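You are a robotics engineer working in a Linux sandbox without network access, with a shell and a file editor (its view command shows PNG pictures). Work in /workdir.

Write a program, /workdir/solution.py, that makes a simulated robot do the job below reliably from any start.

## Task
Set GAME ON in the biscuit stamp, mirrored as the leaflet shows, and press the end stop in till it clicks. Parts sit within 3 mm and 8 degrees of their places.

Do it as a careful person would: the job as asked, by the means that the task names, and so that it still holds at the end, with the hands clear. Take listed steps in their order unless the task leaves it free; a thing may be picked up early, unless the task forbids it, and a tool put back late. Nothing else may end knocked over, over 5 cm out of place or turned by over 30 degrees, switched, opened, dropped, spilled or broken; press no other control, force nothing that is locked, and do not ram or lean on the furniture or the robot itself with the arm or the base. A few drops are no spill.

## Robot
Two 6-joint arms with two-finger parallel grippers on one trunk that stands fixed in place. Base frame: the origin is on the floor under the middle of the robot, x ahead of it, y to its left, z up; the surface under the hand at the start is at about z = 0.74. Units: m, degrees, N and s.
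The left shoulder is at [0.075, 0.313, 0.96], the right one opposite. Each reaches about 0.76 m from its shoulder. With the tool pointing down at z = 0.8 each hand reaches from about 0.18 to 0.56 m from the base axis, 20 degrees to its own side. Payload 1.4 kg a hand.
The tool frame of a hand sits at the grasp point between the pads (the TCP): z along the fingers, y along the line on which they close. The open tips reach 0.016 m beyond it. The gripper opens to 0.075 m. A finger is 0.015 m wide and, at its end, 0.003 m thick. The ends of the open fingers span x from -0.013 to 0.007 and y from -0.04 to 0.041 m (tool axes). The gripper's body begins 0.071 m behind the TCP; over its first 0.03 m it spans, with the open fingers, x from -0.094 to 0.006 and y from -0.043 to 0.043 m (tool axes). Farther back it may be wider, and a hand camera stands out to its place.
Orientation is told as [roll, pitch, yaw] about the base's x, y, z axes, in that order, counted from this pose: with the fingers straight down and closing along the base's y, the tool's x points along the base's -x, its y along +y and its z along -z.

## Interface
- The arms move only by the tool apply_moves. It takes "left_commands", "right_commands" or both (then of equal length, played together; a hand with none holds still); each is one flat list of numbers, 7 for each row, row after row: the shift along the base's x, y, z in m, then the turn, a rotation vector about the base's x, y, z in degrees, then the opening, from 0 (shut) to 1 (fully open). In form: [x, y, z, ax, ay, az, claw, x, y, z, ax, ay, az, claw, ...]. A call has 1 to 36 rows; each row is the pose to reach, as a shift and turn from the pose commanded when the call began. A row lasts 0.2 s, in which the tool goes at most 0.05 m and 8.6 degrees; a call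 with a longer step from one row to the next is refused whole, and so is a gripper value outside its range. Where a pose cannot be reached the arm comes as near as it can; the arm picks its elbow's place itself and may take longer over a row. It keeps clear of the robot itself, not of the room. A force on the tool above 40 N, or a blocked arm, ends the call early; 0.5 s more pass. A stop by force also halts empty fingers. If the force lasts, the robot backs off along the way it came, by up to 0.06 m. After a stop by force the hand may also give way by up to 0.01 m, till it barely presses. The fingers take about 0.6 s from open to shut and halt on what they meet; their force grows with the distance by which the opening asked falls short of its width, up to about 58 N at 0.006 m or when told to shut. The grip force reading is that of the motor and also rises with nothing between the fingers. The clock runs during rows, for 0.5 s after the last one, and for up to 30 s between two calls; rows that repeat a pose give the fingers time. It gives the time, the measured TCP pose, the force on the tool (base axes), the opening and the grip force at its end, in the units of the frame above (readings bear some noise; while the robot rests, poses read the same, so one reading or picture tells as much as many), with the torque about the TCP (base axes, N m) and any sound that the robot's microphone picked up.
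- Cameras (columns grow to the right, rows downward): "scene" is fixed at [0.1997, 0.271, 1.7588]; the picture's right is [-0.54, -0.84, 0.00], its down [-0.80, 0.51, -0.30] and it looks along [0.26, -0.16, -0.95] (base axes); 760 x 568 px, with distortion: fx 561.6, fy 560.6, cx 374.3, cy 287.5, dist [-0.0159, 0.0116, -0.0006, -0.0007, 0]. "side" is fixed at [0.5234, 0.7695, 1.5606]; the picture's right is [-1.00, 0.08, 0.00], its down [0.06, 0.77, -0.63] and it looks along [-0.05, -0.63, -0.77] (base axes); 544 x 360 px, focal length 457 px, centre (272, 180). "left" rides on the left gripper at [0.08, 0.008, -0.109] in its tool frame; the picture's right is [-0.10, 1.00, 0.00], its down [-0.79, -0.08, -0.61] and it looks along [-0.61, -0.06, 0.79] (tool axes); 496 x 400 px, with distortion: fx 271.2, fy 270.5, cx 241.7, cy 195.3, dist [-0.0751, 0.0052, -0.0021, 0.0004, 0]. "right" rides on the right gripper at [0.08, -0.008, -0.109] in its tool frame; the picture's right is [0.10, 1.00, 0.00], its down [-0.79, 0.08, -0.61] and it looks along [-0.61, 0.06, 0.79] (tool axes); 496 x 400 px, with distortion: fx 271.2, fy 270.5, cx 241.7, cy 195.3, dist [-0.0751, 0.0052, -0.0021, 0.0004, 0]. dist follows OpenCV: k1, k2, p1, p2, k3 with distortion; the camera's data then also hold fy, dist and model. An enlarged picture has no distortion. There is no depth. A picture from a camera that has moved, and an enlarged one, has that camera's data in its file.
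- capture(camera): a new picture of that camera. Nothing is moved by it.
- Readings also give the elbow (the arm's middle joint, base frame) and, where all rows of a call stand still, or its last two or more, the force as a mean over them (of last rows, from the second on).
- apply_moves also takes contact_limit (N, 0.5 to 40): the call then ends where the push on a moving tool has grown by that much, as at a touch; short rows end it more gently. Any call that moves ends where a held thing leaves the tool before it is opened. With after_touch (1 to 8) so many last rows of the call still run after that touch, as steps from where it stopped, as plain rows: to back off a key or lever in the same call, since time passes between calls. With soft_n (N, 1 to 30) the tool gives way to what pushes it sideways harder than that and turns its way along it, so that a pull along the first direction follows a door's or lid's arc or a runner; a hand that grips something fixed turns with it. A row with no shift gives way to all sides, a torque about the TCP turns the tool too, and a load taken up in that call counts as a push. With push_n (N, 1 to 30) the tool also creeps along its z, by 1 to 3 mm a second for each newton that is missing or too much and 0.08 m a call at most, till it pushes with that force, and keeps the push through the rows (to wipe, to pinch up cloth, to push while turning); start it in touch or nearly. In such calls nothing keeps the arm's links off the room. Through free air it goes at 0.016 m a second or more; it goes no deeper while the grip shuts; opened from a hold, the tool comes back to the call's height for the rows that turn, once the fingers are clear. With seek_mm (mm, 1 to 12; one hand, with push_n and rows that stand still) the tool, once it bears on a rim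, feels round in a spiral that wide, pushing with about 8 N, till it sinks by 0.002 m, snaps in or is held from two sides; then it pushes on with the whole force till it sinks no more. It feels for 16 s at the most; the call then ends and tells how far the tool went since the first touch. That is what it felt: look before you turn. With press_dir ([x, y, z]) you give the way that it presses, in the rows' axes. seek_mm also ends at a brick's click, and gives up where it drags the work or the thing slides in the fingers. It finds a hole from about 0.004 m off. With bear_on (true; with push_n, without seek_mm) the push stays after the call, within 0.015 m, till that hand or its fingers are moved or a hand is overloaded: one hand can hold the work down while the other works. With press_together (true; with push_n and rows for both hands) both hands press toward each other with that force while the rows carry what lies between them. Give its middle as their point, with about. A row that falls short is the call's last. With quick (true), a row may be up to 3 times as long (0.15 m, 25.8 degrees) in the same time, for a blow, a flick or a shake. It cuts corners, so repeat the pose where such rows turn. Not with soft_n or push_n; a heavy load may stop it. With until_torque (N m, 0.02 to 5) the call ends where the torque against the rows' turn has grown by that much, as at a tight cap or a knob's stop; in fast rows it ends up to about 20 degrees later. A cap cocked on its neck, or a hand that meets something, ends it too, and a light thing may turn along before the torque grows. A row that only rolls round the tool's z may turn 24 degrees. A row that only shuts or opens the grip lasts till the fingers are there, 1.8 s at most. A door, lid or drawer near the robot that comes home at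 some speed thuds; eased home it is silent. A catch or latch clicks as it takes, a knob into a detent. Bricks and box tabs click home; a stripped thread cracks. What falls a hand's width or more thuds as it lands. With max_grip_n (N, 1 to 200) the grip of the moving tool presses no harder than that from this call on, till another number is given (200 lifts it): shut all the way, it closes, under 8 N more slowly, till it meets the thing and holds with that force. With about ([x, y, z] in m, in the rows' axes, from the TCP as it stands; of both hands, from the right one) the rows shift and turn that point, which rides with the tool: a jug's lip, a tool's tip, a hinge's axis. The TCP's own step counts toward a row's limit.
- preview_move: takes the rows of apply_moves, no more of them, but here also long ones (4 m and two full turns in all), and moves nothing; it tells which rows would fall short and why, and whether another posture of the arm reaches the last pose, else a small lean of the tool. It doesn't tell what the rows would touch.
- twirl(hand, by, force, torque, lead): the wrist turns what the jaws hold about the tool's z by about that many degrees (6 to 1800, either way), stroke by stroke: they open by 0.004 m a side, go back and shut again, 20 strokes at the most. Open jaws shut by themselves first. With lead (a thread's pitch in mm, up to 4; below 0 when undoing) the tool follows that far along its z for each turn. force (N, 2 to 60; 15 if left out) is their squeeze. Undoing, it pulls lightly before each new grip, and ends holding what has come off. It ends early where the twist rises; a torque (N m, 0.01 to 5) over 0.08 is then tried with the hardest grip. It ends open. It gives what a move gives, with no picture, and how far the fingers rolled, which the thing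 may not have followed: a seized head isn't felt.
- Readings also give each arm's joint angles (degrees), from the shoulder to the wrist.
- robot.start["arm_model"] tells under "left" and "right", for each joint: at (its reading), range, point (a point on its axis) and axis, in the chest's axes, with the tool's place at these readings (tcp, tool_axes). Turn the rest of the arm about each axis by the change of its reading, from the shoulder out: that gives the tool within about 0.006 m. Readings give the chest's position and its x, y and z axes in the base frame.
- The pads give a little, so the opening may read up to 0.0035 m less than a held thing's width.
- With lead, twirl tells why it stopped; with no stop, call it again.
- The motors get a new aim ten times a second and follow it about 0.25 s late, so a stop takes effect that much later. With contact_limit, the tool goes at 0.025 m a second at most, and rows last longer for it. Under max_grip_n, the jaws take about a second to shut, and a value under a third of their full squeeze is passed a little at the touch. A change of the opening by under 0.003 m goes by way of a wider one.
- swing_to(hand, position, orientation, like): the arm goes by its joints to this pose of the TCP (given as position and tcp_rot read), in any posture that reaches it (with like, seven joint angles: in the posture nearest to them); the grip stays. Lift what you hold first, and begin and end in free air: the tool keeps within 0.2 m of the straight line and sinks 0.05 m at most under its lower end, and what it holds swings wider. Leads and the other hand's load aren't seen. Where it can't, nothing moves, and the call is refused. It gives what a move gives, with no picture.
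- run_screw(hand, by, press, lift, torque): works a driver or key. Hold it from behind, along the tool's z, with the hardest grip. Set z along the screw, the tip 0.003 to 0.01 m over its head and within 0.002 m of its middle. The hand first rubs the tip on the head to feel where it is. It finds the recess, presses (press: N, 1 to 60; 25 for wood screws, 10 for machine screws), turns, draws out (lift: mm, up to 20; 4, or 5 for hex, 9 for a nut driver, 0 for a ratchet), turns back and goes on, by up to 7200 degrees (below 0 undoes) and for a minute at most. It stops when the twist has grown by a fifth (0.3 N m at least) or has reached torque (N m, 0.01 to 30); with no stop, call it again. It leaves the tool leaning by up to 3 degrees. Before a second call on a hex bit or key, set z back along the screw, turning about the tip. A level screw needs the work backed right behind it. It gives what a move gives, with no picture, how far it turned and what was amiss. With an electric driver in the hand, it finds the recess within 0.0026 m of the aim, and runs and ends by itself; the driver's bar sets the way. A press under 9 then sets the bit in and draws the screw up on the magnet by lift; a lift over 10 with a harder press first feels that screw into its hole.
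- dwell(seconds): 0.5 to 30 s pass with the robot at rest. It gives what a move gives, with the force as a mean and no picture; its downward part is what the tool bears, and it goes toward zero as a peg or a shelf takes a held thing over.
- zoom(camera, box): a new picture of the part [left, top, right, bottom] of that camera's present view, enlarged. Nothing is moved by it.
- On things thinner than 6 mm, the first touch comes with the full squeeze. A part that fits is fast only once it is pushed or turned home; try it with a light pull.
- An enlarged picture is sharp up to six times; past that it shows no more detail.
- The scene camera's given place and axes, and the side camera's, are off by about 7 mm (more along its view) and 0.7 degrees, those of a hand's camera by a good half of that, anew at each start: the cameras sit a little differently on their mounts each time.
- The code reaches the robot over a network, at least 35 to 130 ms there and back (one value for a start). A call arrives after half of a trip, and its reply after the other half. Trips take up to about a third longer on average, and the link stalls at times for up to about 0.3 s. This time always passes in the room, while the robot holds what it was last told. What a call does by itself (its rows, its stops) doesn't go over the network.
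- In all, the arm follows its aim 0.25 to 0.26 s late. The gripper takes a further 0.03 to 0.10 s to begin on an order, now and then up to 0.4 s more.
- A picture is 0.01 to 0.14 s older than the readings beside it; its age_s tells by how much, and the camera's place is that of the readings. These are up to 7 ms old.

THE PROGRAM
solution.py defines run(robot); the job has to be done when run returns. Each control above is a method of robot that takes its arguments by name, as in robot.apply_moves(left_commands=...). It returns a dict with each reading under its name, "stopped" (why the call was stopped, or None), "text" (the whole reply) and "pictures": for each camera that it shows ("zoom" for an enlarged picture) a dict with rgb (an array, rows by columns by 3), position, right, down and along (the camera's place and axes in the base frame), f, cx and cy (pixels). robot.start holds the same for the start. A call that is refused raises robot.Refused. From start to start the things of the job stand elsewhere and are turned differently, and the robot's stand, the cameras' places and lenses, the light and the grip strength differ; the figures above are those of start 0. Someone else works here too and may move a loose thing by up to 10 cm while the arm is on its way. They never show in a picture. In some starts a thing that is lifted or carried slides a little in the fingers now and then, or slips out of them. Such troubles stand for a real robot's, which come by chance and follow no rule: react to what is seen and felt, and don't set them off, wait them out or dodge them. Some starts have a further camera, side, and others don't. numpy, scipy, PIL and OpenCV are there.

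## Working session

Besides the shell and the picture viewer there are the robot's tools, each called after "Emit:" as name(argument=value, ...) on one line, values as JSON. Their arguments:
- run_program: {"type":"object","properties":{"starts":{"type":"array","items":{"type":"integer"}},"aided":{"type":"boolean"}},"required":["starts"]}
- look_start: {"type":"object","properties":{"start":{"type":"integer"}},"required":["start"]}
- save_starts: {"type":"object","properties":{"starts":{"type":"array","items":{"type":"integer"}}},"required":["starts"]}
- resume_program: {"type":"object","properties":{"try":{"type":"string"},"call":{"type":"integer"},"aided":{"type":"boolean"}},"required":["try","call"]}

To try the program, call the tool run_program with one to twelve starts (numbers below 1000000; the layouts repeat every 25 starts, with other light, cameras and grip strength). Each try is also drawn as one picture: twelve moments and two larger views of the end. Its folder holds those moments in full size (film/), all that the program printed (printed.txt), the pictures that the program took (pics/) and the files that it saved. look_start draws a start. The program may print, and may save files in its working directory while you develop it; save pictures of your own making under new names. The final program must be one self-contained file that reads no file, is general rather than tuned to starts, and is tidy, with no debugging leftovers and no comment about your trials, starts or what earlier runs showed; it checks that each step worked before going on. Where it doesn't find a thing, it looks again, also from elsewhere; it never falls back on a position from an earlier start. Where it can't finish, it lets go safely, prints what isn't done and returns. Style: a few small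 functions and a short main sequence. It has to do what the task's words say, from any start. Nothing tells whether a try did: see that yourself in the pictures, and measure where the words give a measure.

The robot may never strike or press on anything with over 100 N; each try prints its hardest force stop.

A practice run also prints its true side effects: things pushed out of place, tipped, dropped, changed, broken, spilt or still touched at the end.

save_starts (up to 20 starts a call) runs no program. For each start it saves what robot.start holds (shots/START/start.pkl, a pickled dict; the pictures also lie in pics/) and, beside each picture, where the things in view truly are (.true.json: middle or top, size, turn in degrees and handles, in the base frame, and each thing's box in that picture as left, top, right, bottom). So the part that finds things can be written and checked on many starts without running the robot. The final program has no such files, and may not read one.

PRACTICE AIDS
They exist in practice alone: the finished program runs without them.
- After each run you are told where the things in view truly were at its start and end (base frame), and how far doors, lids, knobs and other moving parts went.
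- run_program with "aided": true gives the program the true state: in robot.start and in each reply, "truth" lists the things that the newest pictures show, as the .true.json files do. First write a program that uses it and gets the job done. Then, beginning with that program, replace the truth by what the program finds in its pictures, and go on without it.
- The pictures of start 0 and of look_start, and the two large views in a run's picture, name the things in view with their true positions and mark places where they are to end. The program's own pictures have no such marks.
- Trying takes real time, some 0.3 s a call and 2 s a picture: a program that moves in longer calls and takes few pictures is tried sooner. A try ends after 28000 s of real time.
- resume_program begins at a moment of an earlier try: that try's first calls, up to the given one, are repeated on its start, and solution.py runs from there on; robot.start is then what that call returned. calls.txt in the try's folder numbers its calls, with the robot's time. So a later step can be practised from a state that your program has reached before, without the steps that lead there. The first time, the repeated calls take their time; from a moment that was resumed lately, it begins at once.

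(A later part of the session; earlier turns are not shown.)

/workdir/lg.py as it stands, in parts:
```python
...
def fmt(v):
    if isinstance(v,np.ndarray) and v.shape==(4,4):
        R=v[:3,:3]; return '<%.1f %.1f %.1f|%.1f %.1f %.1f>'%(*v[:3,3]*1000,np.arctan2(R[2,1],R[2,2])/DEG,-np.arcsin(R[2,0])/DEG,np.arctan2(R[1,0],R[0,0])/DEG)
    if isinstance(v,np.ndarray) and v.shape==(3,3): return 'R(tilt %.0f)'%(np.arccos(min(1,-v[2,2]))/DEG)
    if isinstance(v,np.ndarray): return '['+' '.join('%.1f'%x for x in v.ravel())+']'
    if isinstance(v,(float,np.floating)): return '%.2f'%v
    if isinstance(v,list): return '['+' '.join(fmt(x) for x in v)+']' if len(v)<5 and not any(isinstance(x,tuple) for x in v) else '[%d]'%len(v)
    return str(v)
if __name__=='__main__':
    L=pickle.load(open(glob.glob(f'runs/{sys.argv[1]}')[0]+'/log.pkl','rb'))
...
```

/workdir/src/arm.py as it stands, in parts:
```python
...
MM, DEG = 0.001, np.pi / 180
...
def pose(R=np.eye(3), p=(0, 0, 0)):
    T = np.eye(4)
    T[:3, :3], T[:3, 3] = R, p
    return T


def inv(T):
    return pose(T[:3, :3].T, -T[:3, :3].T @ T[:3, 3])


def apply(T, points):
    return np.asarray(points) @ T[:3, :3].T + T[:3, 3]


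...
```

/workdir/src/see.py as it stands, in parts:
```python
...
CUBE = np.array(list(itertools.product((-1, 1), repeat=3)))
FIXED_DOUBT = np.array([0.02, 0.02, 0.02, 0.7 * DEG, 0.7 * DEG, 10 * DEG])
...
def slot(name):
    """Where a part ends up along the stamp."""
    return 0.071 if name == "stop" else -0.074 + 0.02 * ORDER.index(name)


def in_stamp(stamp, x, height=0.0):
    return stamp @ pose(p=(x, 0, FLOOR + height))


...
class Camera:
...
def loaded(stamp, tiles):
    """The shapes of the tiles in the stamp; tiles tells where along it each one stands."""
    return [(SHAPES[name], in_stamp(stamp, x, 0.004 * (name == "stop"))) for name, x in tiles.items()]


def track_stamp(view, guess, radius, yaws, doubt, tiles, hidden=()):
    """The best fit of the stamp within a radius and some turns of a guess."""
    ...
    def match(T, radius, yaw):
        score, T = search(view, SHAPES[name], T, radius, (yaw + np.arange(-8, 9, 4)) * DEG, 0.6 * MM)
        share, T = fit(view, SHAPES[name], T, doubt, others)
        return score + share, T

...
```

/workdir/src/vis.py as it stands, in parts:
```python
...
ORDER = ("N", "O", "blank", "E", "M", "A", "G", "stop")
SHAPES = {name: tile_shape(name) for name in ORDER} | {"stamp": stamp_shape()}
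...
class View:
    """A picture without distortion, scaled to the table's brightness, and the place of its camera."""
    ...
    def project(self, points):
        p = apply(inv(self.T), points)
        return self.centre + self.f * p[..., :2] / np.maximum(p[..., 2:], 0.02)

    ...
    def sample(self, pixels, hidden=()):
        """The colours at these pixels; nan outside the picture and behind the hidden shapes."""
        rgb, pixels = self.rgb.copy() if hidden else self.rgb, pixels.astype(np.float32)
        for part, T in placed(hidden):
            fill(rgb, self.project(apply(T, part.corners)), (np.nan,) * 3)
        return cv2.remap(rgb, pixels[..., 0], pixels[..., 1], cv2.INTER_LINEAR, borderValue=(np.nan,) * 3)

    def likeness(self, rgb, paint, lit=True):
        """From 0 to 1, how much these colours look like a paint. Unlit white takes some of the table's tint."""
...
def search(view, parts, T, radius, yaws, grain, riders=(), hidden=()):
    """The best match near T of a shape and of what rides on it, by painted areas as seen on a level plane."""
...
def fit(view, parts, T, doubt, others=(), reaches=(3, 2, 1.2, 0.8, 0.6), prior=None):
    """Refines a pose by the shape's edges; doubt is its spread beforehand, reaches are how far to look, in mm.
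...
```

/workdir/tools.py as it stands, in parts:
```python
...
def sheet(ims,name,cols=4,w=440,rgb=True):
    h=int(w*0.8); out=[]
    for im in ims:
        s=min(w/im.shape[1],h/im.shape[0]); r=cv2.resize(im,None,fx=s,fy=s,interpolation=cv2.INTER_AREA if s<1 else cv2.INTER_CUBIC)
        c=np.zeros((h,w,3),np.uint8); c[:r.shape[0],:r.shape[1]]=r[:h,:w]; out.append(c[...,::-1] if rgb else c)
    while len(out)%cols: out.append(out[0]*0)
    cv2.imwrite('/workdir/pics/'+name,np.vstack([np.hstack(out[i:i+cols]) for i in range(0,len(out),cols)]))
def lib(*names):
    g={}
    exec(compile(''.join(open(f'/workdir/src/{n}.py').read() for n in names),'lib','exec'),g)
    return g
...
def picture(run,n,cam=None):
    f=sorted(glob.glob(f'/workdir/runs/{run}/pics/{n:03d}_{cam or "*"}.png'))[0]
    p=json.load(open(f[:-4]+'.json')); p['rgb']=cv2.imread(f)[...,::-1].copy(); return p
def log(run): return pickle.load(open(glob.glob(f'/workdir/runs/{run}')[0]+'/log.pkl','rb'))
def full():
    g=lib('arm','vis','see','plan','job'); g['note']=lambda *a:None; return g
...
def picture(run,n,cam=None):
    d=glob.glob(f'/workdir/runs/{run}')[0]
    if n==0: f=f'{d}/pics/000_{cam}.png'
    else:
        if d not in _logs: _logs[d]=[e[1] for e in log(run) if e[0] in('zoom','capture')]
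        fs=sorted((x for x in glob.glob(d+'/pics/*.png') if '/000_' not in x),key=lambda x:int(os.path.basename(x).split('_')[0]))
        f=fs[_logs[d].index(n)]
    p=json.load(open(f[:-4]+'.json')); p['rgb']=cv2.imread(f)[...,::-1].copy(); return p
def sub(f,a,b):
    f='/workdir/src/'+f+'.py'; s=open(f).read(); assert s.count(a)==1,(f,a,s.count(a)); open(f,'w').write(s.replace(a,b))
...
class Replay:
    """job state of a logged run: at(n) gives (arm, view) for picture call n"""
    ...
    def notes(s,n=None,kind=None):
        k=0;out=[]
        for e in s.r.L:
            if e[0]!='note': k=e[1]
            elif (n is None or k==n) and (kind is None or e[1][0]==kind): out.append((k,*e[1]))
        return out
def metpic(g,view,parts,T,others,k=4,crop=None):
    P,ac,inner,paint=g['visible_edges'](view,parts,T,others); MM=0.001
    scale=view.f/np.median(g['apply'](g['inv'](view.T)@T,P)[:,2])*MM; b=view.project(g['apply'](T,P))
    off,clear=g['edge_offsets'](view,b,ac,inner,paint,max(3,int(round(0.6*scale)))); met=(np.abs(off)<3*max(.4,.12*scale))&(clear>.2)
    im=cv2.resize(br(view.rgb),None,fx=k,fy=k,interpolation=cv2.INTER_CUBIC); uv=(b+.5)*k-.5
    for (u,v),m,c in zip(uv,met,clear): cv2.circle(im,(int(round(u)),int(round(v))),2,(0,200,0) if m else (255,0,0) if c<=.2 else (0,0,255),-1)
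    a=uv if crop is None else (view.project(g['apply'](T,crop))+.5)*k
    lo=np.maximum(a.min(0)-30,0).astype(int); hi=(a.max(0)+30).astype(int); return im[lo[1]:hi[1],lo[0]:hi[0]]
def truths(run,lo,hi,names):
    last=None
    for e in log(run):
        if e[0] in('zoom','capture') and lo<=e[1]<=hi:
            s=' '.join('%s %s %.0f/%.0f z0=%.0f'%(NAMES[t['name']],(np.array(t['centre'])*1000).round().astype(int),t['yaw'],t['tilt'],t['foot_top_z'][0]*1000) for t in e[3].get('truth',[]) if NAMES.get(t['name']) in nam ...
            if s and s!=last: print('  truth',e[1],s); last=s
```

View /workdir/pics/a.png

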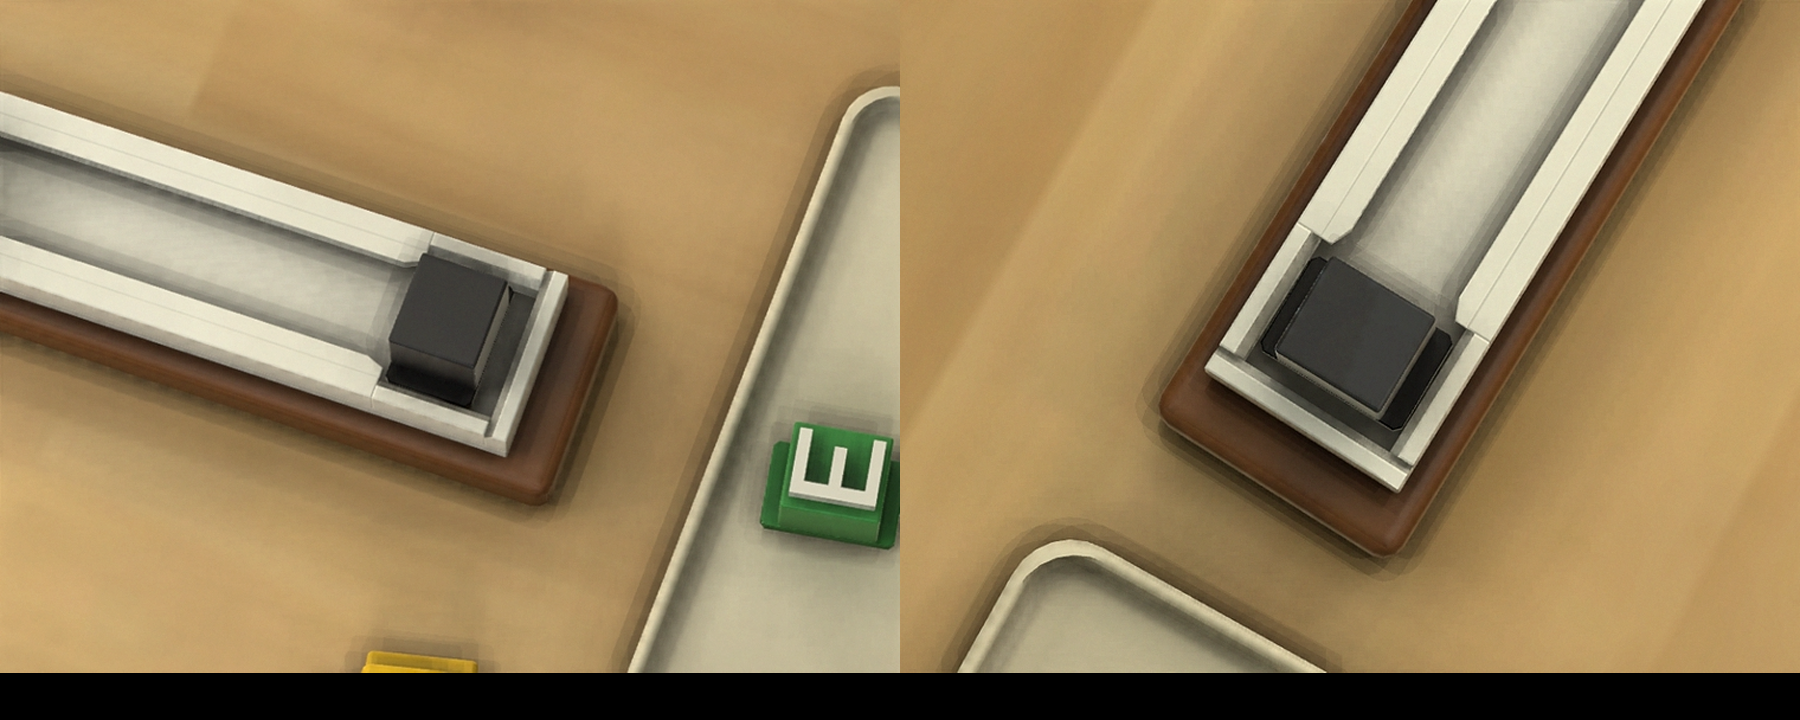

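```bash
cd /workdir; export OMP_NUM_THREADS=1; cat > w2.py <<'E'
from tools import *
import sys
from lg import fmt
g=full(); globals().update(g); ims=[]
def scene_state(run,n):
    R=Replay(g,run); L=R.r.L
    cap=[e[1] for e in L if e[0]=='capture' and e[1]<n][-1]
    sv=[x for x in R.notes(None,'survey') if x[0]>=n][0]; name,stamp,tile=sv[2:5]
    wide=View(picture(run,cap)); view=View(picture(run,n),None,wide)
    zs=[x[0] for x in R.notes(None,'stamp') if x[0]<n][-1]
    done={o:slot(o) for o in ORDER[:ORDER.index(name)]}
    v0=View(picture(run,zs),None,wide); s,T=track_stamp(v0,stamp,0.012,np.arange(-6,7,1.5)*DEG,FIXED_DOUBT,done)
    view.T[:3,3]+=stamp[:3,3]-T[:3,3]
    return view,name,stamp,tile,[(SHAPES['stamp'],stamp)]+loaded(stamp,done)
if __name__=='__main__':
  for a in sys.argv[1:]:
    run,n=a.split(':'); n=int(n); view,name,stamp,tile,others=scene_state(run,n)
    guess=in_stamp(stamp,0.0703); doubt=FIXED_DOUBT*(1,1,.05,1,1,1)
    sc,T=search(view,SHAPES[name],guess,0.012,np.arange(-8,9,4)*DEG,0.6*MM); print('search',sc,fmt(inv(stamp)@T))
    for st in (T,guess):
        sh,T2=fit(view,SHAPES[name],st,doubt,others); print(' fit',sh,fmt(inv(stamp)@T2))
    ims.append(metpic(g,view,SHAPES[name],T2,others,k=4,crop=CUBE*0.022))
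    like=view.likeness(view.rgb,name); c=view.project(apply(T2,CUBE*0.022)); lo=c.min(0).astype(int); hi=c.max(0).astype(int)
    ims.append(np.dstack([(like[lo[1]:hi[1],lo[0]:hi[0]]*255).astype(np.uint8)]*3))
    ims.append(np.clip(view.rgb[lo[1]:hi[1],lo[0]:hi[0]]*300,0,255).astype(np.uint8))
    for p in [(0,0,18),(13,0,0),(0,13,2.6),(0,-13,2.6),(-13,0,0)]:
        print('  shade',p,view.sample(view.project(apply(T2,np.array([[p]])*MM))))
  sheet(ims,'a.png',3,600)
E
python3 w2.py 014_start59:183 014_start54:251
```

```text
search 0.5284859538078308 <73.3 0.5 17.0|0.0 -0.0 0.0>
 fit 0.06677681732552394 <74.4 0.5 17.0|-0.0 0.0 -0.3>
 fit 0.844476778846093 <68.6 0.6 17.0|0.0 -0.1 -0.2>
  shade (0, 0, 18) [[[0.44 0.43 0.4 ]]]
  shade (13, 0, 0) [[[0.41 0.39 0.34]]]
  shade (0, 13, 2.6) [[[0.44 0.43 0.4 ]]]
  shade (0, -13, 2.6) [[[0.13 0.13 0.12]]]
  shade (-13, 0, 0) [[[0.76 0.75 0.68]]]
search 0.5379676818847656 <74.5 0.2 17.0|-0.0 0.0 -0.0>
 fit 0.22892245253520943 <74.9 -0.4 17.0|0.0 0.0 -0.4>
 fit 0.9237913624839071 <70.6 -0.3 17.0|-0.1 -0.2 0.7>
  shade (0, 0, 18) [[[0.43 0.43 0.38]]]
  shade (13, 0, 0) [[[0.29 0.28 0.23]]]
  shade (0, 13, 2.6) [[[0.16 0.14 0.12]]]
  shade (0, -13, 2.6) [[[0.24 0.22 0.2 ]]]
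  shade (-13, 0, 0) [[[1.04 1.   0.88]]]
```

View /workdir/pics/a.png

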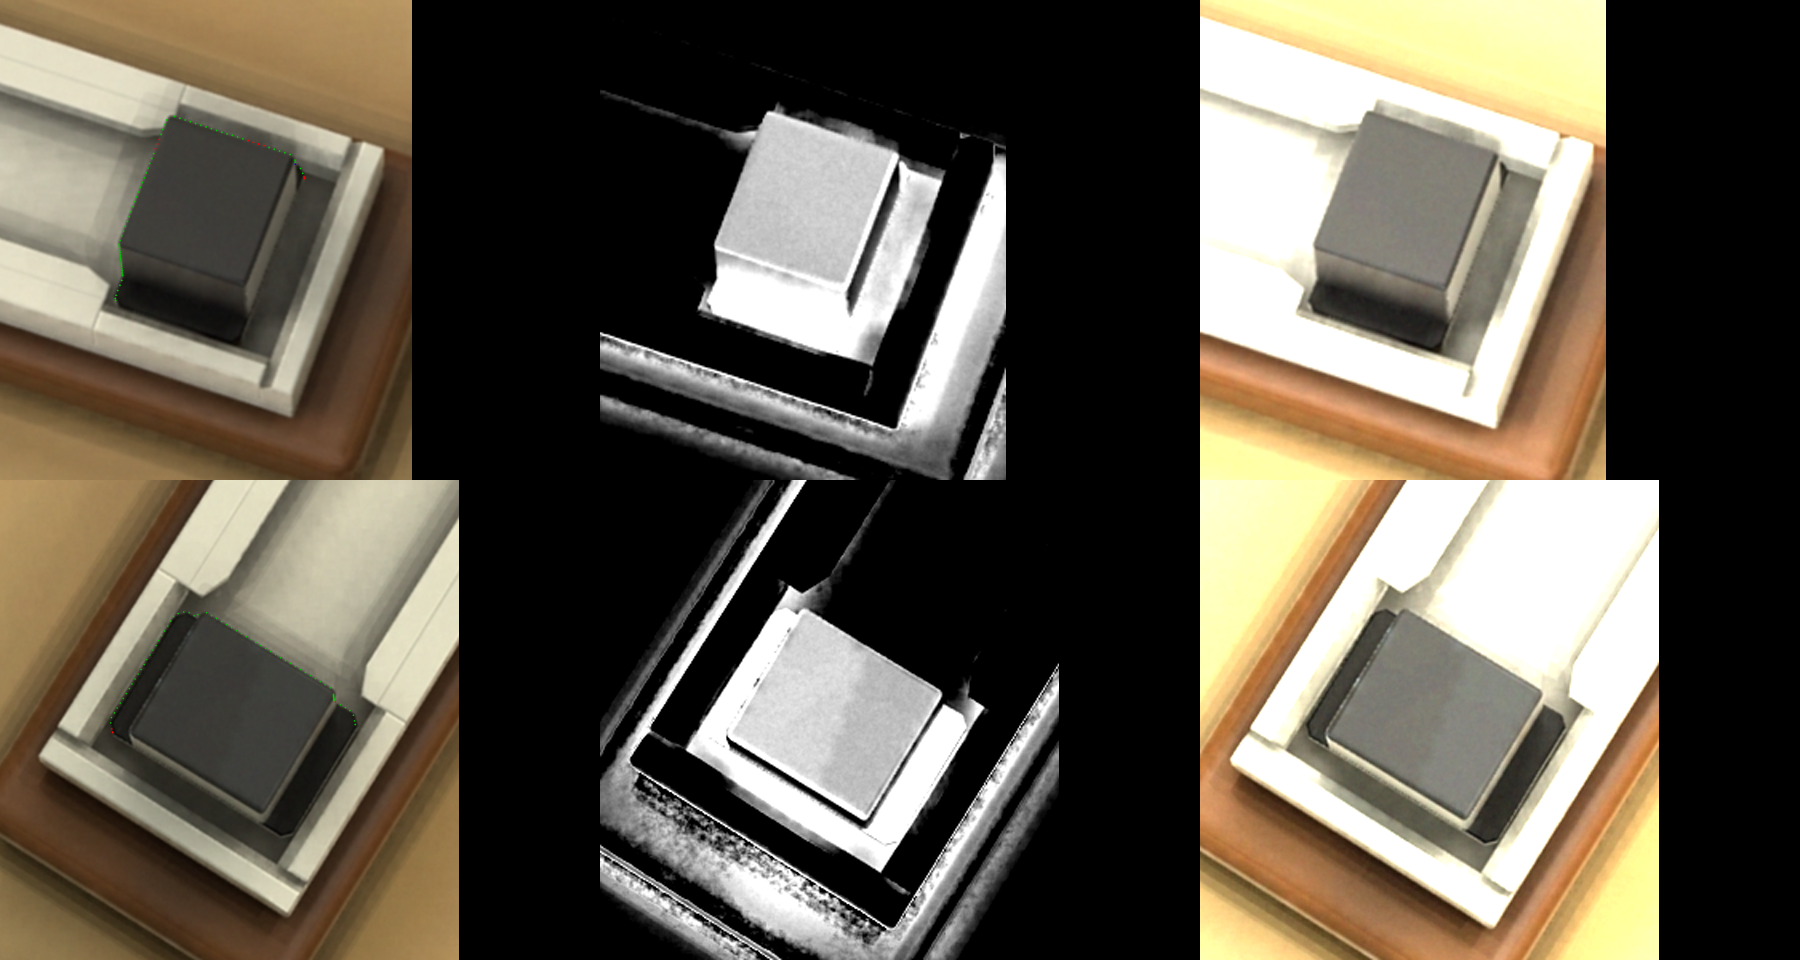

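```bash
cd /workdir; export OMP_NUM_THREADS=1; python3 - <<'E'
from tools import sub
sub('see','''    def match(T, radius, yaw):
        score, T = search(view, SHAPES[name], T, radius, (yaw + np.arange(-8, 9, 4)) * DEG, 0.6 * MM)
        share, T = fit(view, SHAPES[name], T, doubt, others)
        return score + share, T

    score, T = match(guess, 0.012, 0) if known else (0, guess)
''','''    def match(T, radius, yaw, *starts):
        score, T = search(view, SHAPES[name], T, radius, (yaw + np.arange(-8, 9, 4)) * DEG, 0.6 * MM)
        share, T = max((fit(view, SHAPES[name], start, doubt, others) for start in (T, *starts)), key=first)
        return score + share, T

    score, T = match(guess, 0.012, 0, *(guess @ pose(p=x * MM * X) for x in (-3, 0, 3))) if known else (0, guess)
''')
sub('see','''    guesses = [] if last is None else [last]
''','''    last = last if last is not None and last[2, 2] > 0.9 else None
    guesses = [] if last is None else [last]
''')
E
for s in 50 54 56 57 60; do echo == $s; python3 lg.py 014_start$s SETBACK; done
```

```text
== 50
14 SETBACK N something may have been moved
33 SETBACK N it is held too low for the bay
697 SETBACK stop the stamp is not where it was seen
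706 SETBACK stop the stamp is not where it was seen
739 SETBACK stop it is held too low for the bay
   809 r t=1718 rows=6 cmd=[4.6 1.2 67.5] p=[585.5 24.0 787.2] F=[6.9 4.3 4.4] gap=0.0  snap
== 54
203 SETBACK blank it is held too low for the bay
265 SETBACK blank the fingers did not get round it
282 SETBACK blank the fingers did not get round it
298 SETBACK blank the fingers did not get round it
315 SETBACK blank the fingers did not get round it
332 SETBACK blank the fingers did not get round it
350 SETBACK blank the fingers did not get round it
367 SETBACK blank the fingers did not get round it
415 SETBACK blank it is not where it was seen
430 SETBACK blank it is not where it was seen
445 SETBACK blank it is not where it was seen
460 SETBACK blank it is not where it was seen
== 56
297 SETBACK M it is held too low for the bay
315 SETBACK M it is not where it was seen
   561 r t=1051 rows=3 cmd=[-1.5 -0.9 -3.8] p=[426.2 -60.9 785.2] F=[-4.1 -1.8 1.9] gap=17.4  snap
== 57
   28 l t=55 rows=3 cmd=[-3.7 -1.4 -3.6] p=[484.7 -23.3 800.7] F=[-1.2 1.3 0.0] gap=6.9 stopped in row 3 (left hand): the held thing left the tool; the commanded pose is now the measured one 
28 SETBACK N the left arm stopped: stopped in row 3 (left hand): the held thing left the tool; the commanded pose is now the measured one
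330 SETBACK E it did not go into the bay
   715 r t=1434 rows=10 cmd=[0.0 0.0 0.0] p=[489.8 -12.4 796.9] F=[-0.7 0.0 6.8] gap=0.3  snap
== 60
86 SETBACK O something may have been moved
212 SETBACK blank it is held too low for the bay
230 SETBACK blank it is not where it was seen
   704 l t=1406 rows=10 cmd=[0.0 0.0 0.0] p=[307.9 32.8 797.6] F=[-0.8 0.0 8.0] gap=0.0  snap
```

```bash
cd /workdir; export OMP_NUM_THREADS=1; python3 lg.py 014_start50 8 60 ; python3 - <<'E'
from tools import *
truths('014_start50',0,60,['N','stamp'])
E
```

```text
10 stamp scene [0.89 0.90] [-0.42 0.42]
11 tile scene N 1.78 <341.2 73.3 742.4|0.1 -1.0 116.1>
11 survey N <533.3 80.5 740.0|0.0 0.1 -96.5> <341.2 73.3 742.4|0.1 -1.0 116.1> [22]
11 off N [103.1 -190.1 -14.4 -1.0 -0.6 -147.4]
11 plan N 1.97 left <0.0 3.7 27.8|180.0 25.0 90.0> 0.00 <525.3 10.6 760.3|-0.0 -0.1 83.5> True
14 see_tile N 0.75 <358.4 54.3 739.6|1.2 2.5 115.4> <26.2 -25.3 85.3|-154.1 -3.1 89.2> 0.75
14 SETBACK N something may have been moved
18 stamp scene [0.91] [0.42]
19 tile scene N 2.18 <341.3 73.4 743.1|0.1 -1.1 116.0>
19 survey N <533.3 80.6 740.0|0.0 0.1 -96.5> <341.3 73.4 743.1|0.1 -1.1 116.0> [22]
19 off N [103.0 -190.0 -13.7 -1.2 -0.6 -147.4]
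19 plan N 2.72 right <-3.6 0.0 28.2|180.0 30.0 180.0> 0.00 <525.3 10.7 760.4|-0.0 -0.1 83.5> True
22 see_tile N 0.71 <350.7 70.0 743.0|1.4 -3.0 115.5> <20.7 -0.6 81.1|-178.9 -27.6 -179.6> 0.72
24 see_tile N 0.86 <351.7 69.0 742.7|1.4 -3.3 115.4> <22.2 -1.0 44.5|-180.0 -29.8 179.7> 0.69
26 closing <10.8 0.9 26.3|179.6 -29.6 -179.5> <9.8 0.0 26.3|180.0 -30.0 180.0>
27 gap 21.20 22.00
29 see_held N 0.65 <12.0 0.1 26.1|179.8 -29.5 -179.9> [0.9 0.1 -0.1 0.2 -0.5 -0.0]
31 see_stamp 0.76 <548.7 75.4 744.2|-1.9 2.2 -97.3>
33 see_stamp 0.83 <549.1 74.6 744.5|-2.2 2.2 -97.3>
33 see_held N 0.73 <12.0 0.1 26.1|179.8 -29.5 -179.9> [-0.0 -0.0 0.0 0.0 0.0 0.0]
33 SETBACK N it is held too low for the bay
37 stamp scene [0.91] [0.42]
37 survey N <533.3 80.6 740.0|0.0 0.1 -96.5> <0.0 0.0 0.0|0.0 -0.0 0.0> [22]
37 off N [216.1 -521.1 -756.5 -0.1 -0.0 96.5]
37 plan N 4.61 right <-2.4 -0.2 28.6|179.8 29.5 180.0> 0.00 <350.0 0.0 740.0|0.0 -0.0 0.0> False
47 stamp scene [0.91] [0.42]
48 tile scene N 2.04 <344.8 3.0 739.7|0.7 0.4 1.0>
48 survey N <533.3 80.6 740.0|0.0 0.1 -96.5> <344.8 3.0 739.7|0.7 0.4 1.0> [22]
48 off N [172.6 -178.5 -17.0 0.1 0.9 97.6]
48 plan N 2.27 left <0.0 3.2 28.6|180.0 30.0 90.0> 0.00 <525.3 10.7 760.4|-0.0 -0.1 83.5> True
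51 see_tile N 0.88 <360.3 -17.6 743.1|-1.3 0.6 0.9> <22.0 5.2 82.0|-151.5 -0.3 89.8> 0.86
53 see_tile N 0.98 <360.5 -16.0 743.4|-1.6 0.6 0.9> <20.7 -0.2 43.3|-150.9 -0.1 90.0> 0.88
58 closing <10.8 -1.4 26.6|-151.5 0.1 89.7> <9.8 0.0 26.3|-150.0 0.0 90.0>
59 gap 19.10 20.00
  truth 3 stamp [551  72 756] -96/0 z0=740 N [360  64 750] -64/0 z0=740
  truth 29 stamp [551  72 756] -96/0 z0=740 N [359  62 802] -64/0 z0=791
  truth 31 stamp [551  72 756] -96/0 z0=740 N [538   8 824] -96/3 z0=813
  truth 33 stamp [551  72 756] -96/0 z0=740 N [543   0 792] -97/1 z0=781
  truth 36 stamp [551  72 756] -96/0 z0=740 N [ 212 -313  907] 67/21 z0=894
  truth 46 stamp [551  72 756] -96/0 z0=740 N [364  -5 750] -179/0 z0=740
```

```bash
cd /workdir; export OMP_NUM_THREADS=1; python3 lg.py 014_start50 675 812 stamp survey plan closing see_held see_stamp miss press SETBACK; python3 - <<'E'
from tools import *
truths('014_start50',660,820,['stop','stamp'])
E
```

```text
675 survey stop <531.6 80.1 740.0|-0.1 -0.0 -97.4> <390.4 -100.4 738.8|-0.1 0.1 172.6> [15]
675 plan stop 5.33 right <4.0 -0.0 26.9|180.0 35.0 -0.0> 0.00 <522.6 9.5 760.6|-0.1 -0.0 -97.4> True
684 closing <11.8 -0.2 24.5|179.1 34.2 -0.2> <11.2 0.0 25.6|180.0 35.0 -0.0>
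687 see_held stop 0.57 <12.3 0.2 25.2|-179.9 35.0 0.1> [0.2 0.2 0.9 0.0 0.0 0.1]
690 see_stamp 0.72 <546.7 74.9 745.1|-1.9 2.2 -97.9>
692 see_stamp 0.62 <547.0 74.5 745.7|-2.2 2.8 -97.8>
692 see_held stop 0.73 <12.3 0.2 25.2|-179.9 35.0 0.1> [0.0 0.0 -0.0 0.0 0.0 0.0]
692 miss [0.4 -0.3 17.4 0.2 -0.9 -0.2] 20.94
694 see_stamp 0.62 <547.4 73.8 745.5|-2.1 2.5 -97.9>
694 see_held stop 0.89 <12.8 -0.0 26.8|-180.0 42.3 0.0> [0.5 -0.2 1.7 -0.0 7.3 -0.1]
694 miss [-1.0 -0.7 5.3 -0.2 -7.7 0.1] 8.80
697 see_stamp 0.35 <545.5 72.2 748.4|-2.0 2.6 -98.5>
697 SETBACK stop the stamp is not where it was seen
701 stamp scene [0.89] [0.12]
701 survey stop <529.3 78.4 740.0|-0.1 -0.1 -98.4> <0.0 0.0 0.0|0.0 -0.0 0.0> [15]
701 plan stop 6.68 right <8.6 -0.0 28.5|-180.0 42.3 0.0> 0.00 <519.0 8.0 760.6|-0.1 -0.1 -98.4> True
704 see_stamp 0.86 <541.5 76.2 745.9|-2.1 2.0 -98.2>
706 see_stamp 0.39 <544.7 72.7 746.1|-2.1 2.5 -98.7>
706 SETBACK stop the stamp is not where it was seen
710 stamp scene [0.87] [0.13]
710 survey stop <529.3 78.5 740.0|-0.1 -0.0 -98.3> <0.0 0.0 0.0|0.0 -0.0 0.0> [15]
710 plan stop 9.38 right <8.6 -0.0 28.5|-180.0 42.3 0.0> 0.00 <350.0 0.0 740.0|0.0 -0.0 -140.0> False
720 stamp scene [0.87] [0.13]
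721 survey stop <529.3 78.5 740.0|-0.1 -0.0 -98.3> <342.2 1.4 741.5|-0.3 0.1 -140.2> [15]
721 plan stop 5.97 right <3.3 -0.0 26.7|180.0 30.0 -0.0> 0.00 <519.0 8.0 760.5|-0.1 -0.0 -98.3> True
731 closing <9.8 0.5 25.0|180.0 28.5 -0.2> <9.8 0.0 26.3|180.0 30.0 -0.0>
734 see_held stop 0.63 <8.1 0.2 24.4|-179.9 30.5 0.0> [-2.4 0.2 -0.4 0.0 0.5 -0.0]
737 see_stamp 0.65 <544.0 73.2 744.6|-2.1 2.1 -99.0>
739 see_stamp 0.87 <545.3 72.1 744.3|-2.3 2.1 -99.1>
739 see_held stop 0.91 <7.7 0.2 28.4|-179.9 26.4 -0.1> [-0.4 -0.1 4.0 -0.0 -4.1 -0.1]
739 SETBACK stop it is held too low for the bay
743 stamp scene [0.87] [0.13]
743 survey stop <529.3 78.5 740.0|-0.1 -0.0 -98.3> <0.0 0.0 0.0|0.0 -0.0 0.0> [15]
743 plan stop 9.17 right <5.7 0.2 28.9|179.9 26.4 -0.1> 0.00 <350.0 0.0 740.0|0.0 -0.0 160.0> False
753 stamp scene [0.87] [0.13]
754 survey stop <529.3 78.5 740.0|-0.1 -0.0 -98.3> <348.4 5.0 740.4|-0.0 0.1 160.1> [15]
754 plan stop 6.95 right <4.6 -0.0 28.2|180.0 30.0 -0.0> 0.00 <519.0 8.0 760.5|-0.1 -0.0 -98.3> True
766 closing <10.1 0.2 26.8|179.1 30.0 -0.5> <9.8 0.0 26.3|180.0 30.0 -0.0>
769 see_held stop 0.60 <8.9 0.3 26.4|180.0 30.3 0.1> [-1.2 0.3 -0.4 -0.0 0.3 0.1]
772 see_stamp 0.80 <543.9 73.0 744.6|-2.1 2.1 -99.0>
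774 see_stamp 0.90 <545.4 72.1 744.7|-2.2 2.3 -99.1>
774 see_held stop 0.65 <8.9 0.3 26.4|180.0 30.3 0.1> [0.0 0.0 0.0 0.0 0.0 0.0]
774 miss [3.8 -3.0 14.2 -0.8 -0.9 -0.3] 17.74
779 see_stamp 0.86 <546.0 71.9 745.6|-1.9 1.8 -99.0>
779 miss [1.2 -1.7 4.2 -0.4 0.5 0.8] 7.74
782 see_stamp 0.86 <546.1 72.0 745.2|-1.8 1.4 -99.0>
782 see_held stop 0.62 <8.9 0.3 26.4|180.0 30.3 0.1> [0.0 -0.0 0.0 0.0 0.0 0.0]
782 miss [0.6 -0.6 8.1 0.0 1.2 0.9] 11.58
784 see_stamp 0.90 <546.2 71.6 744.8|-1.8 1.1 -99.2>
784 miss [-0.4 -0.2 3.6 -0.0 1.8 0.4] 7.07
788 see_stamp 0.91 <545.2 71.6 744.1|-1.8 0.9 -98.9>
788 miss [-0.6 0.1 -0.8 1.5 -0.1 -0.5] 2.74
794 stamp scene [0.86] [0.02]
795 survey stop <529.6 77.4 740.0|-0.0 -0.0 -98.1> <519.8 6.4 757.1|-0.2 0.0 -99.3> [15]
795 press 0.72 right R(tilt 15)
798 see_stamp 0.85 <542.5 74.5 740.1|-1.9 2.6 -98.8>
800 see_stamp 0.89 <543.7 72.5 739.7|-2.0 2.2 -98.7>
802 see_stamp 0.88 <544.0 72.1 739.2|-2.1 2.1 -98.6>
   809 r t=1718 rows=6 cmd=[4.6 1.2 67.5] p=[585.5 24.0 787.2] F=[6.9 4.3 4.4] gap=0.0  snap
  truth 662 stamp [550  72 756] -97/0 z0=740 stop [ 410 -108  749] 172/0 z0=740
  truth 687 stamp [550  72 756] -97/0 z0=740 stop [ 410 -107  799] 172/3 z0=789
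  truth 690 stamp [550  72 756] -97/0 z0=740 stop [540   6 820] -97/2 z0=811
  truth 692 stamp [550  72 756] -97/0 z0=740 stop [541   3 787] -97/2 z0=777
  truth 694 stamp [550  72 756] -97/0 z0=740 stop [540   3 776] -97/2 z0=767
  truth 697 stamp [547  70 756] -98/0 z0=740 stop [540   0 775] -98/10 z0=764
  truth 700 stamp [547  70 756] -98/0 z0=740 stop [ 211 -314  907] 68/31 z0=892
  truth 701 stamp [547  70 756] -98/0 z0=740 stop [ 211 -314  907] 68/31 z0=893
  truth 704 stamp [547  70 756] -98/0 z0=740 stop [538  -3 821] -98/8 z0=810
  truth 706 stamp [547  70 756] -98/0 z0=740 stop [533   1 785] -98/9 z0=774
  truth 709 stamp [547  70 756] -98/0 z0=740 stop [ 212 -315  906] 67/31 z0=892
  truth 710 stamp [547  70 756] -98/0 z0=740 stop [ 211 -316  906] 67/31 z0=892
  truth 719 stamp [547  70 756] -98/0 z0=740 stop [361  -7 749] -140/0 z0=740
  truth 734 stamp [547  70 756] -98/0 z0=740 stop [361  -8 801] -140/1 z0=791
  truth 737 stamp [547  70 756] -98/0 z0=740 stop [534   6 815] -98/2 z0=805
  truth 739 stamp [547  70 756] -98/0 z0=740 stop [537   1 785] -98/3 z0=775
  truth 742 stamp [547  70 756] -98/0 z0=740 stop [ 212 -319  907] 68/24 z0=893
  truth 752 stamp [547  70 756] -98/0 z0=740 stop [368  -3 749] 160/0 z0=740
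  truth 769 stamp [547  70 756] -98/0 z0=740 stop [366  -6 799] 160/1 z0=790
  truth 772 stamp [547  70 756] -98/0 z0=740 stop [535   4 820] -97/6 z0=809
  truth 774 stamp [547  70 756] -98/0 z0=740 stop [534  -3 784] -98/4 z0=774
  truth 779 stamp [547  70 756] -98/0 z0=740 stop [536  -1 774] -97/3 z0=764
  truth 782 stamp [547  70 756] -98/0 z0=740 stop [537   0 778] -97/3 z0=768
  truth 784 stamp [547  70 756] -98/0 z0=740 stop [537   0 773] -98/3 z0=763
  truth 788 stamp [548  69 756] -98/0 z0=740 stop [538  -1 769] -99/5 z0=759
  truth 793 stamp [548  69 756] -98/0 z0=740 stop [538  -1 768] -98/0 z0=759
  truth 813 stamp [563  25 756] -104/0 z0=740 stop [546 -44 767] -104/0 z0=758
```

```bash
cd /workdir; export OMP_NUM_THREADS=1; python3 lg.py 014_start50 794 816 moves; python3 - <<'E'
from tools import *
for e in log('014_start50'):
    if e[0]!='note' and 804<=e[1]<=809: print(e[1],{k:v for k,v in e[2].items() if 'commands' not in k},[l for l in e[3]['text'].split('\n') if not l.startswith(('left','right','chest'))], e[3]['right_joint angles'])
E
```

```text
794 stamp scene [0.86] [0.02]
795 tile scene stop 2.02 <519.8 6.4 757.1|-0.2 0.0 -99.3>
795 survey stop <529.6 77.4 740.0|-0.0 -0.0 -98.1> <519.8 6.4 757.1|-0.2 0.0 -99.3> [15]
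795 off stop [0.6 0.4 0.1 -0.2 0.0 -1.2]
795 press 0.72 right R(tilt 15)
   796 r t=1689 rows=36 cmd=[193.2 187.8 -47.3] p=[398.1 -134.0 879.5] F=[-3.3 -2.6 0.2] gap=0.0  
   797 r t=1695 rows=27 cmd=[127.3 138.1 -43.2] p=[530.5 -0.3 842.0] F=[-6.8 -5.5 -1.2] gap=0.0  
798 see_stamp 0.85 <542.5 74.5 740.1|-1.9 2.6 -98.8>
   799 r t=1701 rows=5 cmd=[-2.1 -3.2 -43.2] p=[525.8 0.1 802.1] F=[-2.5 -2.3 1.4] gap=0.0  
800 see_stamp 0.89 <543.7 72.5 739.7|-2.0 2.2 -98.7>
   801 r t=1702 rows=3 cmd=[4.5 -0.5 -4.6] p=[530.3 0.9 798.8] F=[-1.2 -1.6 2.0] gap=0.0  
802 see_stamp 0.88 <544.0 72.1 739.2|-2.1 2.1 -98.6>
   803 r t=1704 rows=3 cmd=[0.1 -1.8 -4.8] p=[529.3 -2.1 792.0] F=[-4.3 -3.5 1.6] gap=0.0  
   804 r t=1705 rows=3 cmd=[2.1 1.6 0.6] p=[531.7 -0.6 792.4] F=[-2.8 -2.3 0.7] gap=0.0  
   805 r t=1708 rows=10 cmd=[0.0 0.0 0.0] p=[534.3 1.4 789.6] F=[-2.2 -0.9 5.1] gap=0.0  
   806 r t=1711 rows=10 cmd=[0.0 0.0 0.0] p=[540.3 2.9 788.0] F=[-5.5 -2.7 8.8] gap=0.0  
   807 r t=1713 rows=10 cmd=[0.0 0.0 0.0] p=[555.6 10.2 785.6] F=[-8.3 -5.0 14.7] gap=0.0  
   808 r t=1716 rows=10 cmd=[0.0 0.0 0.0] p=[588.3 26.8 782.6] F=[-8.5 -4.6 21.1] gap=0.0  
   809 r t=1718 rows=6 cmd=[4.6 1.2 67.5] p=[585.5 24.0 787.2] F=[6.9 4.3 4.4] gap=0.0  snap
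   810 r t=1719 rows=1 cmd=[0.0 0.0 0.0] p=[305.4 -275.1 888.2] F=[1.7 -0.2 0.5] gap=0.0  
   811 r t=1720 rows=2 cmd=[0.0 0.0 0.0] p=[303.5 -271.3 887.6] F=[4.0 0.1 0.6] gap=0.0  
   812 r t=1727 rows=31 cmd=[-91.5 -49.3 35.5] p=[213.8 -322.7 927.3] F=[2.7 -0.3 2.3] gap=0.0  
814 stamp scene [0.09] [0.67]
815 stamp scene [0.88] [0.05]
816 tile scene stop 1.83 <527.9 -35.6 757.0|-0.1 0.1 -103.7>
816 survey stop <544.7 33.6 740.0|0.0 0.0 -103.7> <527.9 -35.6 757.0|-0.1 0.1 -103.7> [14]
816 off stop [0.2 0.1 -0.0 -0.1 0.1 -0.0]
804 {} ['t: 1705.4'] [37.7, 61.9, 0.0, 55.9, 47.2, 92.5, -86.2]
805 {'push_n': 5, 'press_dir': [0, 0, -1]} ['t: 1708.0'] [37.9, 62.4, 0.0, 56.0, 45.9, 93.2, -86.0]
806 {'push_n': 10, 'press_dir': [0, 0, -1]} ['t: 1710.6'] [38.0, 62.9, 0.0, 56.0, 44.0, 94.5, -85.8]
807 {'push_n': 18, 'press_dir': [0, 0, -1]} ['t: 1713.2'] [38.3, 64.2, 0.0, 55.8, 38.9, 97.1, -85.8]
808 {'push_n': 28, 'press_dir': [0, 0, -1]} ['t: 1715.8'] [38.4, 68.3, 0.0, 52.3, 30.1, 99.8, -86.2]
809 {} ['t: 1717.7', 'heard: snap'] [37.3, 65.7, 0.0, 55.5, 29.5, 95.9, -87.2]
```

```bash
cd /workdir; export OMP_NUM_THREADS=1; cat > pr.py <<'E'
from tools import *
import sys,glob
g=lib('arm'); 
for d in sorted(sum((glob.glob(f'runs/{p}*') for p in sys.argv[1:]),[])):
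    run=os.path.basename(d); L=log(run); prev=None; out=[]; tilt=None
    for e in L:
        if e[0]=='note':
            if e[1][0]=='press': R=e[1][3]; out.append('| tilt %.0f'%np.degrees(np.arccos(-R[2,2])))
            continue
        if e[0]=='apply_moves':
            h='left' if 'left_commands' in e[2] else 'right'; p=np.array(e[3][h+'_position'])*1000
            if 'push_n' in e[2]: out.append('%dN d=%s F=%s%s'%(e[2]['push_n'],(p-prev).round(1),np.array(e[3][h+'_contact_force']).round(0),' SNAP' if 'heard' in e[3] else ''))
            elif 'heard' in e[3]: out.append('(%d %s gap %.0f F=%s)'%(e[1],e[3]['heard'],e[3][h+'_finger_gap']*1000,np.array(e[3][h+'_contact_force']).round(0)))
            prev=p
    print(run,*out)
E
python3 pr.py 012 014
```

```text
012_start25 | tilt 20 | tilt 20 | tilt 20 | tilt 20 | tilt 20 | tilt 20 | tilt 20 | tilt 20 | tilt 20 | tilt 20 | tilt 20 | tilt 20 | tilt 20 | tilt 20
012_start26 | tilt 0 5N d=[ 4.4 -4.5 -4.2] F=[-1.  0.  7.] SNAP
012_start27 | tilt 0 4N d=[0.2 0.2 0. ] F=[-1. -2.  5.] | tilt 0 4N d=[0.1 0.1 0. ] F=[-2.  2.  6.] | tilt 0 4N d=[ 0.1 -0.1  0. ] F=[-4.  2.  6.] | tilt 0 4N d=[0.1 0.1 0.3] F=[-1.  0.  6.]
012_start28 | tilt 5 5N d=[ 1.1  1.3 -6.7] F=[-2. -1.  6.] SNAP
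012_start29 | tilt 0 | tilt 0 | tilt 0 | tilt 0 5N d=[ 1.8  0.8 -5.2] F=[-1. -1.  8.] SNAP
012_start30
012_start31 | tilt 0 | tilt 0 | tilt 0 | tilt 0 | tilt 0 | tilt 0 | tilt 0 | tilt 0 | tilt 0 | tilt 0 | tilt 0 | tilt 0 | tilt 0 | tilt 0 | tilt 0
012_start32 | tilt 10 5N d=[ 1.5  2.4 -6.7] F=[3. 2. 4.] 10N d=[-0.3 -0.4 -2.4] F=[ 0.  1. 10.] SNAP
012_start33 (594 snap gap 18 F=[-2.  2.  2.])
012_start34 (365 thud gap 0 F=[ 2. -1. -0.]) (549 snap gap 17 F=[-2.  1.  2.])
012_start35
012_start36 | tilt 0 4N d=[ 1.1  0.6 -2.9] F=[-0.  0.  6.] | tilt 0 4N d=[ 0.5  0.6 -2.4] F=[-2. -1.  8.] | tilt 0 4N d=[ 0.2  0.4 -0.4] F=[-2. -2.  6.] | tilt 0 4N d=[ 1.   0.6 -2.8] F=[-1. -1.  7.] | tilt 0 4N d=[ 1.   0.2 -4.6] F=[-0. -0.  6.] | tilt 5 4N d=[ 0.7  0.1 -4.5] F=[-0. -0.  6.] | tilt 10 4N d=[ 0.   0.1 -3.6] F=[1. 2. 6.] | tilt 5 | tilt 5 4N d=[ 0.3  0.3 -1.4] F=[-2. -1.  6.] | tilt 5 5N d=[ 0.7  0.6 -2. ] F=[-4. -2.  6.] SNAP
014_start50 | tilt 15 5N d=[ 2.6  2.  -2.8] F=[-2. -1.  5.] 10N d=[ 6.   1.5 -1.6] F=[-6. -3.  9.] 18N d=[15.3  7.3 -2.4] F=[-8. -5. 15.] 28N d=[32.7 16.6 -3. ] F=[-8. -5. 21.] (809 snap gap 0 F=[7. 4. 4.])
014_start51 | tilt 0 5N d=[ 0.4 -0.3 -4.4] F=[-2.  0.  7.] SNAP
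014_start52 | tilt 5 5N d=[ 0.2 -0.5 -4.1] F=[ 5. -0.  7.] SNAP
014_start53 | tilt 5 5N d=[ 3.5  2.  -3.3] F=[ 2. -0.  5.] SNAP
014_start54
014_start55 | tilt 0 5N d=[ 0.9  0.9 -4. ] F=[-3. -1.  8.] SNAP
014_start56 (561 snap gap 17 F=[-4. -2.  2.])
014_start57 | tilt 10 5N d=[ 0.8  0.5 -6.2] F=[-1.  0.  7.] SNAP
014_start58 | tilt 0 5N d=[ 5.4 -2.8 -4.1] F=[ 3. -0.  7.] SNAP
014_start59
014_start60 | tilt 0 5N d=[-1.2  1.2 -4.9] F=[-1.  0.  8.] SNAP
014_start61 (536 snap gap 17 F=[-1.  0.  3.])
```

```bash
cd /workdir; export OMP_NUM_THREADS=1; cat v1.py; python3 v1.py 014_start50 798 800 802; ls runs/014_start50 runs/014_start50/film; python3 - <<'E'
from tools import *
for e in log('014_start50'):
    if e[0] in('zoom','capture') and e[1] in (795,798,800,802,813,816):
        for t in e[3].get('truth',[]):
            if t['name'] in('end stop','biscuit stamp','red letter tile'): print(e[1],{k:v for k,v in t.items() if k not in('box',)})
E
```

```text
from tools import *
import sys
g=full(); run=sys.argv[1]; R=Replay(g,run); ims=[]
for n in map(int,sys.argv[2:]):
    arm,view=R.at(n); items=[]
    fing=(g['finger_shape'](arm.gap),arm.T)
    held=[(g['SHAPES'][x[2]],arm.T@x[4]) for x in R.notes(n,'see_held')]
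    st=[(g['SHAPES']['stamp'],x[3]) for x in R.notes(n,'see_stamp')]
    tl=[(g['SHAPES'][x[2]],x[4]) for x in R.notes(n,'see_tile')]
    for p,T in held+tl: items.append((p,T,[fing]+st))
    for p,T in st: items.append((p,T,[fing]+held))
    im=overlay(g,view,items,crop=False,k=2); cv2.putText(im,str(n),(10,40),0,1.3,(255,255,0),3); ims.append(im)
sheet(ims,'a.png',3 if len(ims)>4 else 2,660 if len(ims)>4 else 900)
runs/014_start50:
calls.txt
film
film.png
log.pkl
pics
printed.txt
solution.py

runs/014_start50/film:
00_0s.png
01_116s.png
02_225s.png
03_442s.png
04_679s.png
05_817s.png
06_1054s.png
07_1184s.png
08_1313s.png
09_1450s.png
10_1578s.png
11_1734s.png
795 {'name': 'biscuit stamp', 'centre': [0.548, 0.069, 0.756], 'size': [0.2, 0.052, 0.032], 'yaw': -98.0, 'tilt': 0, 'foot_top_z': [0.74, 0.772]}
795 {'name': 'red letter tile', 'centre': [0.541, 0.023, 0.768], 'size': [0.02, 0.03, 0.021], 'yaw': -98.0, 'tilt': 0, 'foot_top_z': [0.758, 0.779]}
795 {'name': 'end stop', 'centre': [0.538, -0.001, 0.768], 'size': [0.024, 0.03, 0.018], 'yaw': -98.0, 'tilt': 0, 'foot_top_z': [0.759, 0.777]}
798 {'name': 'biscuit stamp', 'centre': [0.548, 0.069, 0.756], 'size': [0.2, 0.052, 0.032], 'yaw': -98.0, 'tilt': 0, 'foot_top_z': [0.74, 0.772]}
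798 {'name': 'red letter tile', 'centre': [0.541, 0.023, 0.768], 'size': [0.02, 0.03, 0.021], 'yaw': -98.0, 'tilt': 0, 'foot_top_z': [0.758, 0.779]}
798 {'name': 'end stop', 'centre': [0.538, -0.001, 0.768], 'size': [0.024, 0.03, 0.018], 'yaw': -98.0, 'tilt': 0, 'foot_top_z': [0.759, 0.777]}
800 {'name': 'biscuit stamp', 'centre': [0.548, 0.069, 0.756], 'size': [0.2, 0.052, 0.032], 'yaw': -98.0, 'tilt': 0, 'foot_top_z': [0.74, 0.772]}
800 {'name': 'red letter tile', 'centre': [0.541, 0.023, 0.768], 'size': [0.02, 0.03, 0.021], 'yaw': -98.0, 'tilt': 0, 'foot_top_z': [0.758, 0.779]}
800 {'name': 'end stop', 'centre': [0.538, -0.001, 0.768], 'size': [0.024, 0.03, 0.018], 'yaw': -98.0, 'tilt': 0, 'foot_top_z': [0.759, 0.777]}
802 {'name': 'biscuit stamp', 'centre': [0.548, 0.069, 0.756], 'size': [0.2, 0.052, 0.032], 'yaw': -98.0, 'tilt': 0, 'foot_top_z': [0.74, 0.772]}
802 {'name': 'red letter tile', 'centre': [0.541, 0.023, 0.768], 'size': [0.02, 0.03, 0.021], 'yaw': -98.0, 'tilt': 0, 'foot_top_z': [0.758, 0.779]}
802 {'name': 'end stop', 'centre': [0.538, -0.001, 0.768], 'size': [0.024, 0.03, 0.018], 'yaw': -98.0, 'tilt': 0, 'foot_top_z': [0.759, 0.777]}
813 {'name': 'biscuit stamp', 'centre': [0.563, 0.025, 0.756], 'size': [0.2, 0.052, 0.032], 'yaw': -104.0, 'tilt': 0, 'foot_top_z': [0.74, 0.772]}
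813 {'name': 'red letter tile', 'centre': [0.551, -0.022, 0.768], 'size': [0.02, 0.03, 0.021], 'yaw': -104.0, 'tilt': 0, 'foot_top_z': [0.758, 0.779]}
813 {'name': 'end stop', 'centre': [0.546, -0.044, 0.767], 'size': [0.024, 0.03, 0.018], 'yaw': -104.0, 'tilt': 0, 'foot_top_z': [0.758, 0.776]}
816 {'name': 'biscuit stamp', 'centre': [0.563, 0.025, 0.756], 'size': [0.2, 0.052, 0.032], 'yaw': -104.0, 'tilt': 0, 'foot_top_z': [0.74, 0.772]}
816 {'name': 'red letter tile', 'centre': [0.551, -0.022, 0.768], 'size': [0.02, 0.03, 0.021], 'yaw': -104.0, 'tilt': 0, 'foot_top_z': [0.758, 0.779]}
816 {'name': 'end stop', 'centre': [0.546, -0.044, 0.767], 'size': [0.024, 0.03, 0.018], 'yaw': -104.0, 'tilt': 0, 'foot_top_z': [0.758, 0.776]}
```

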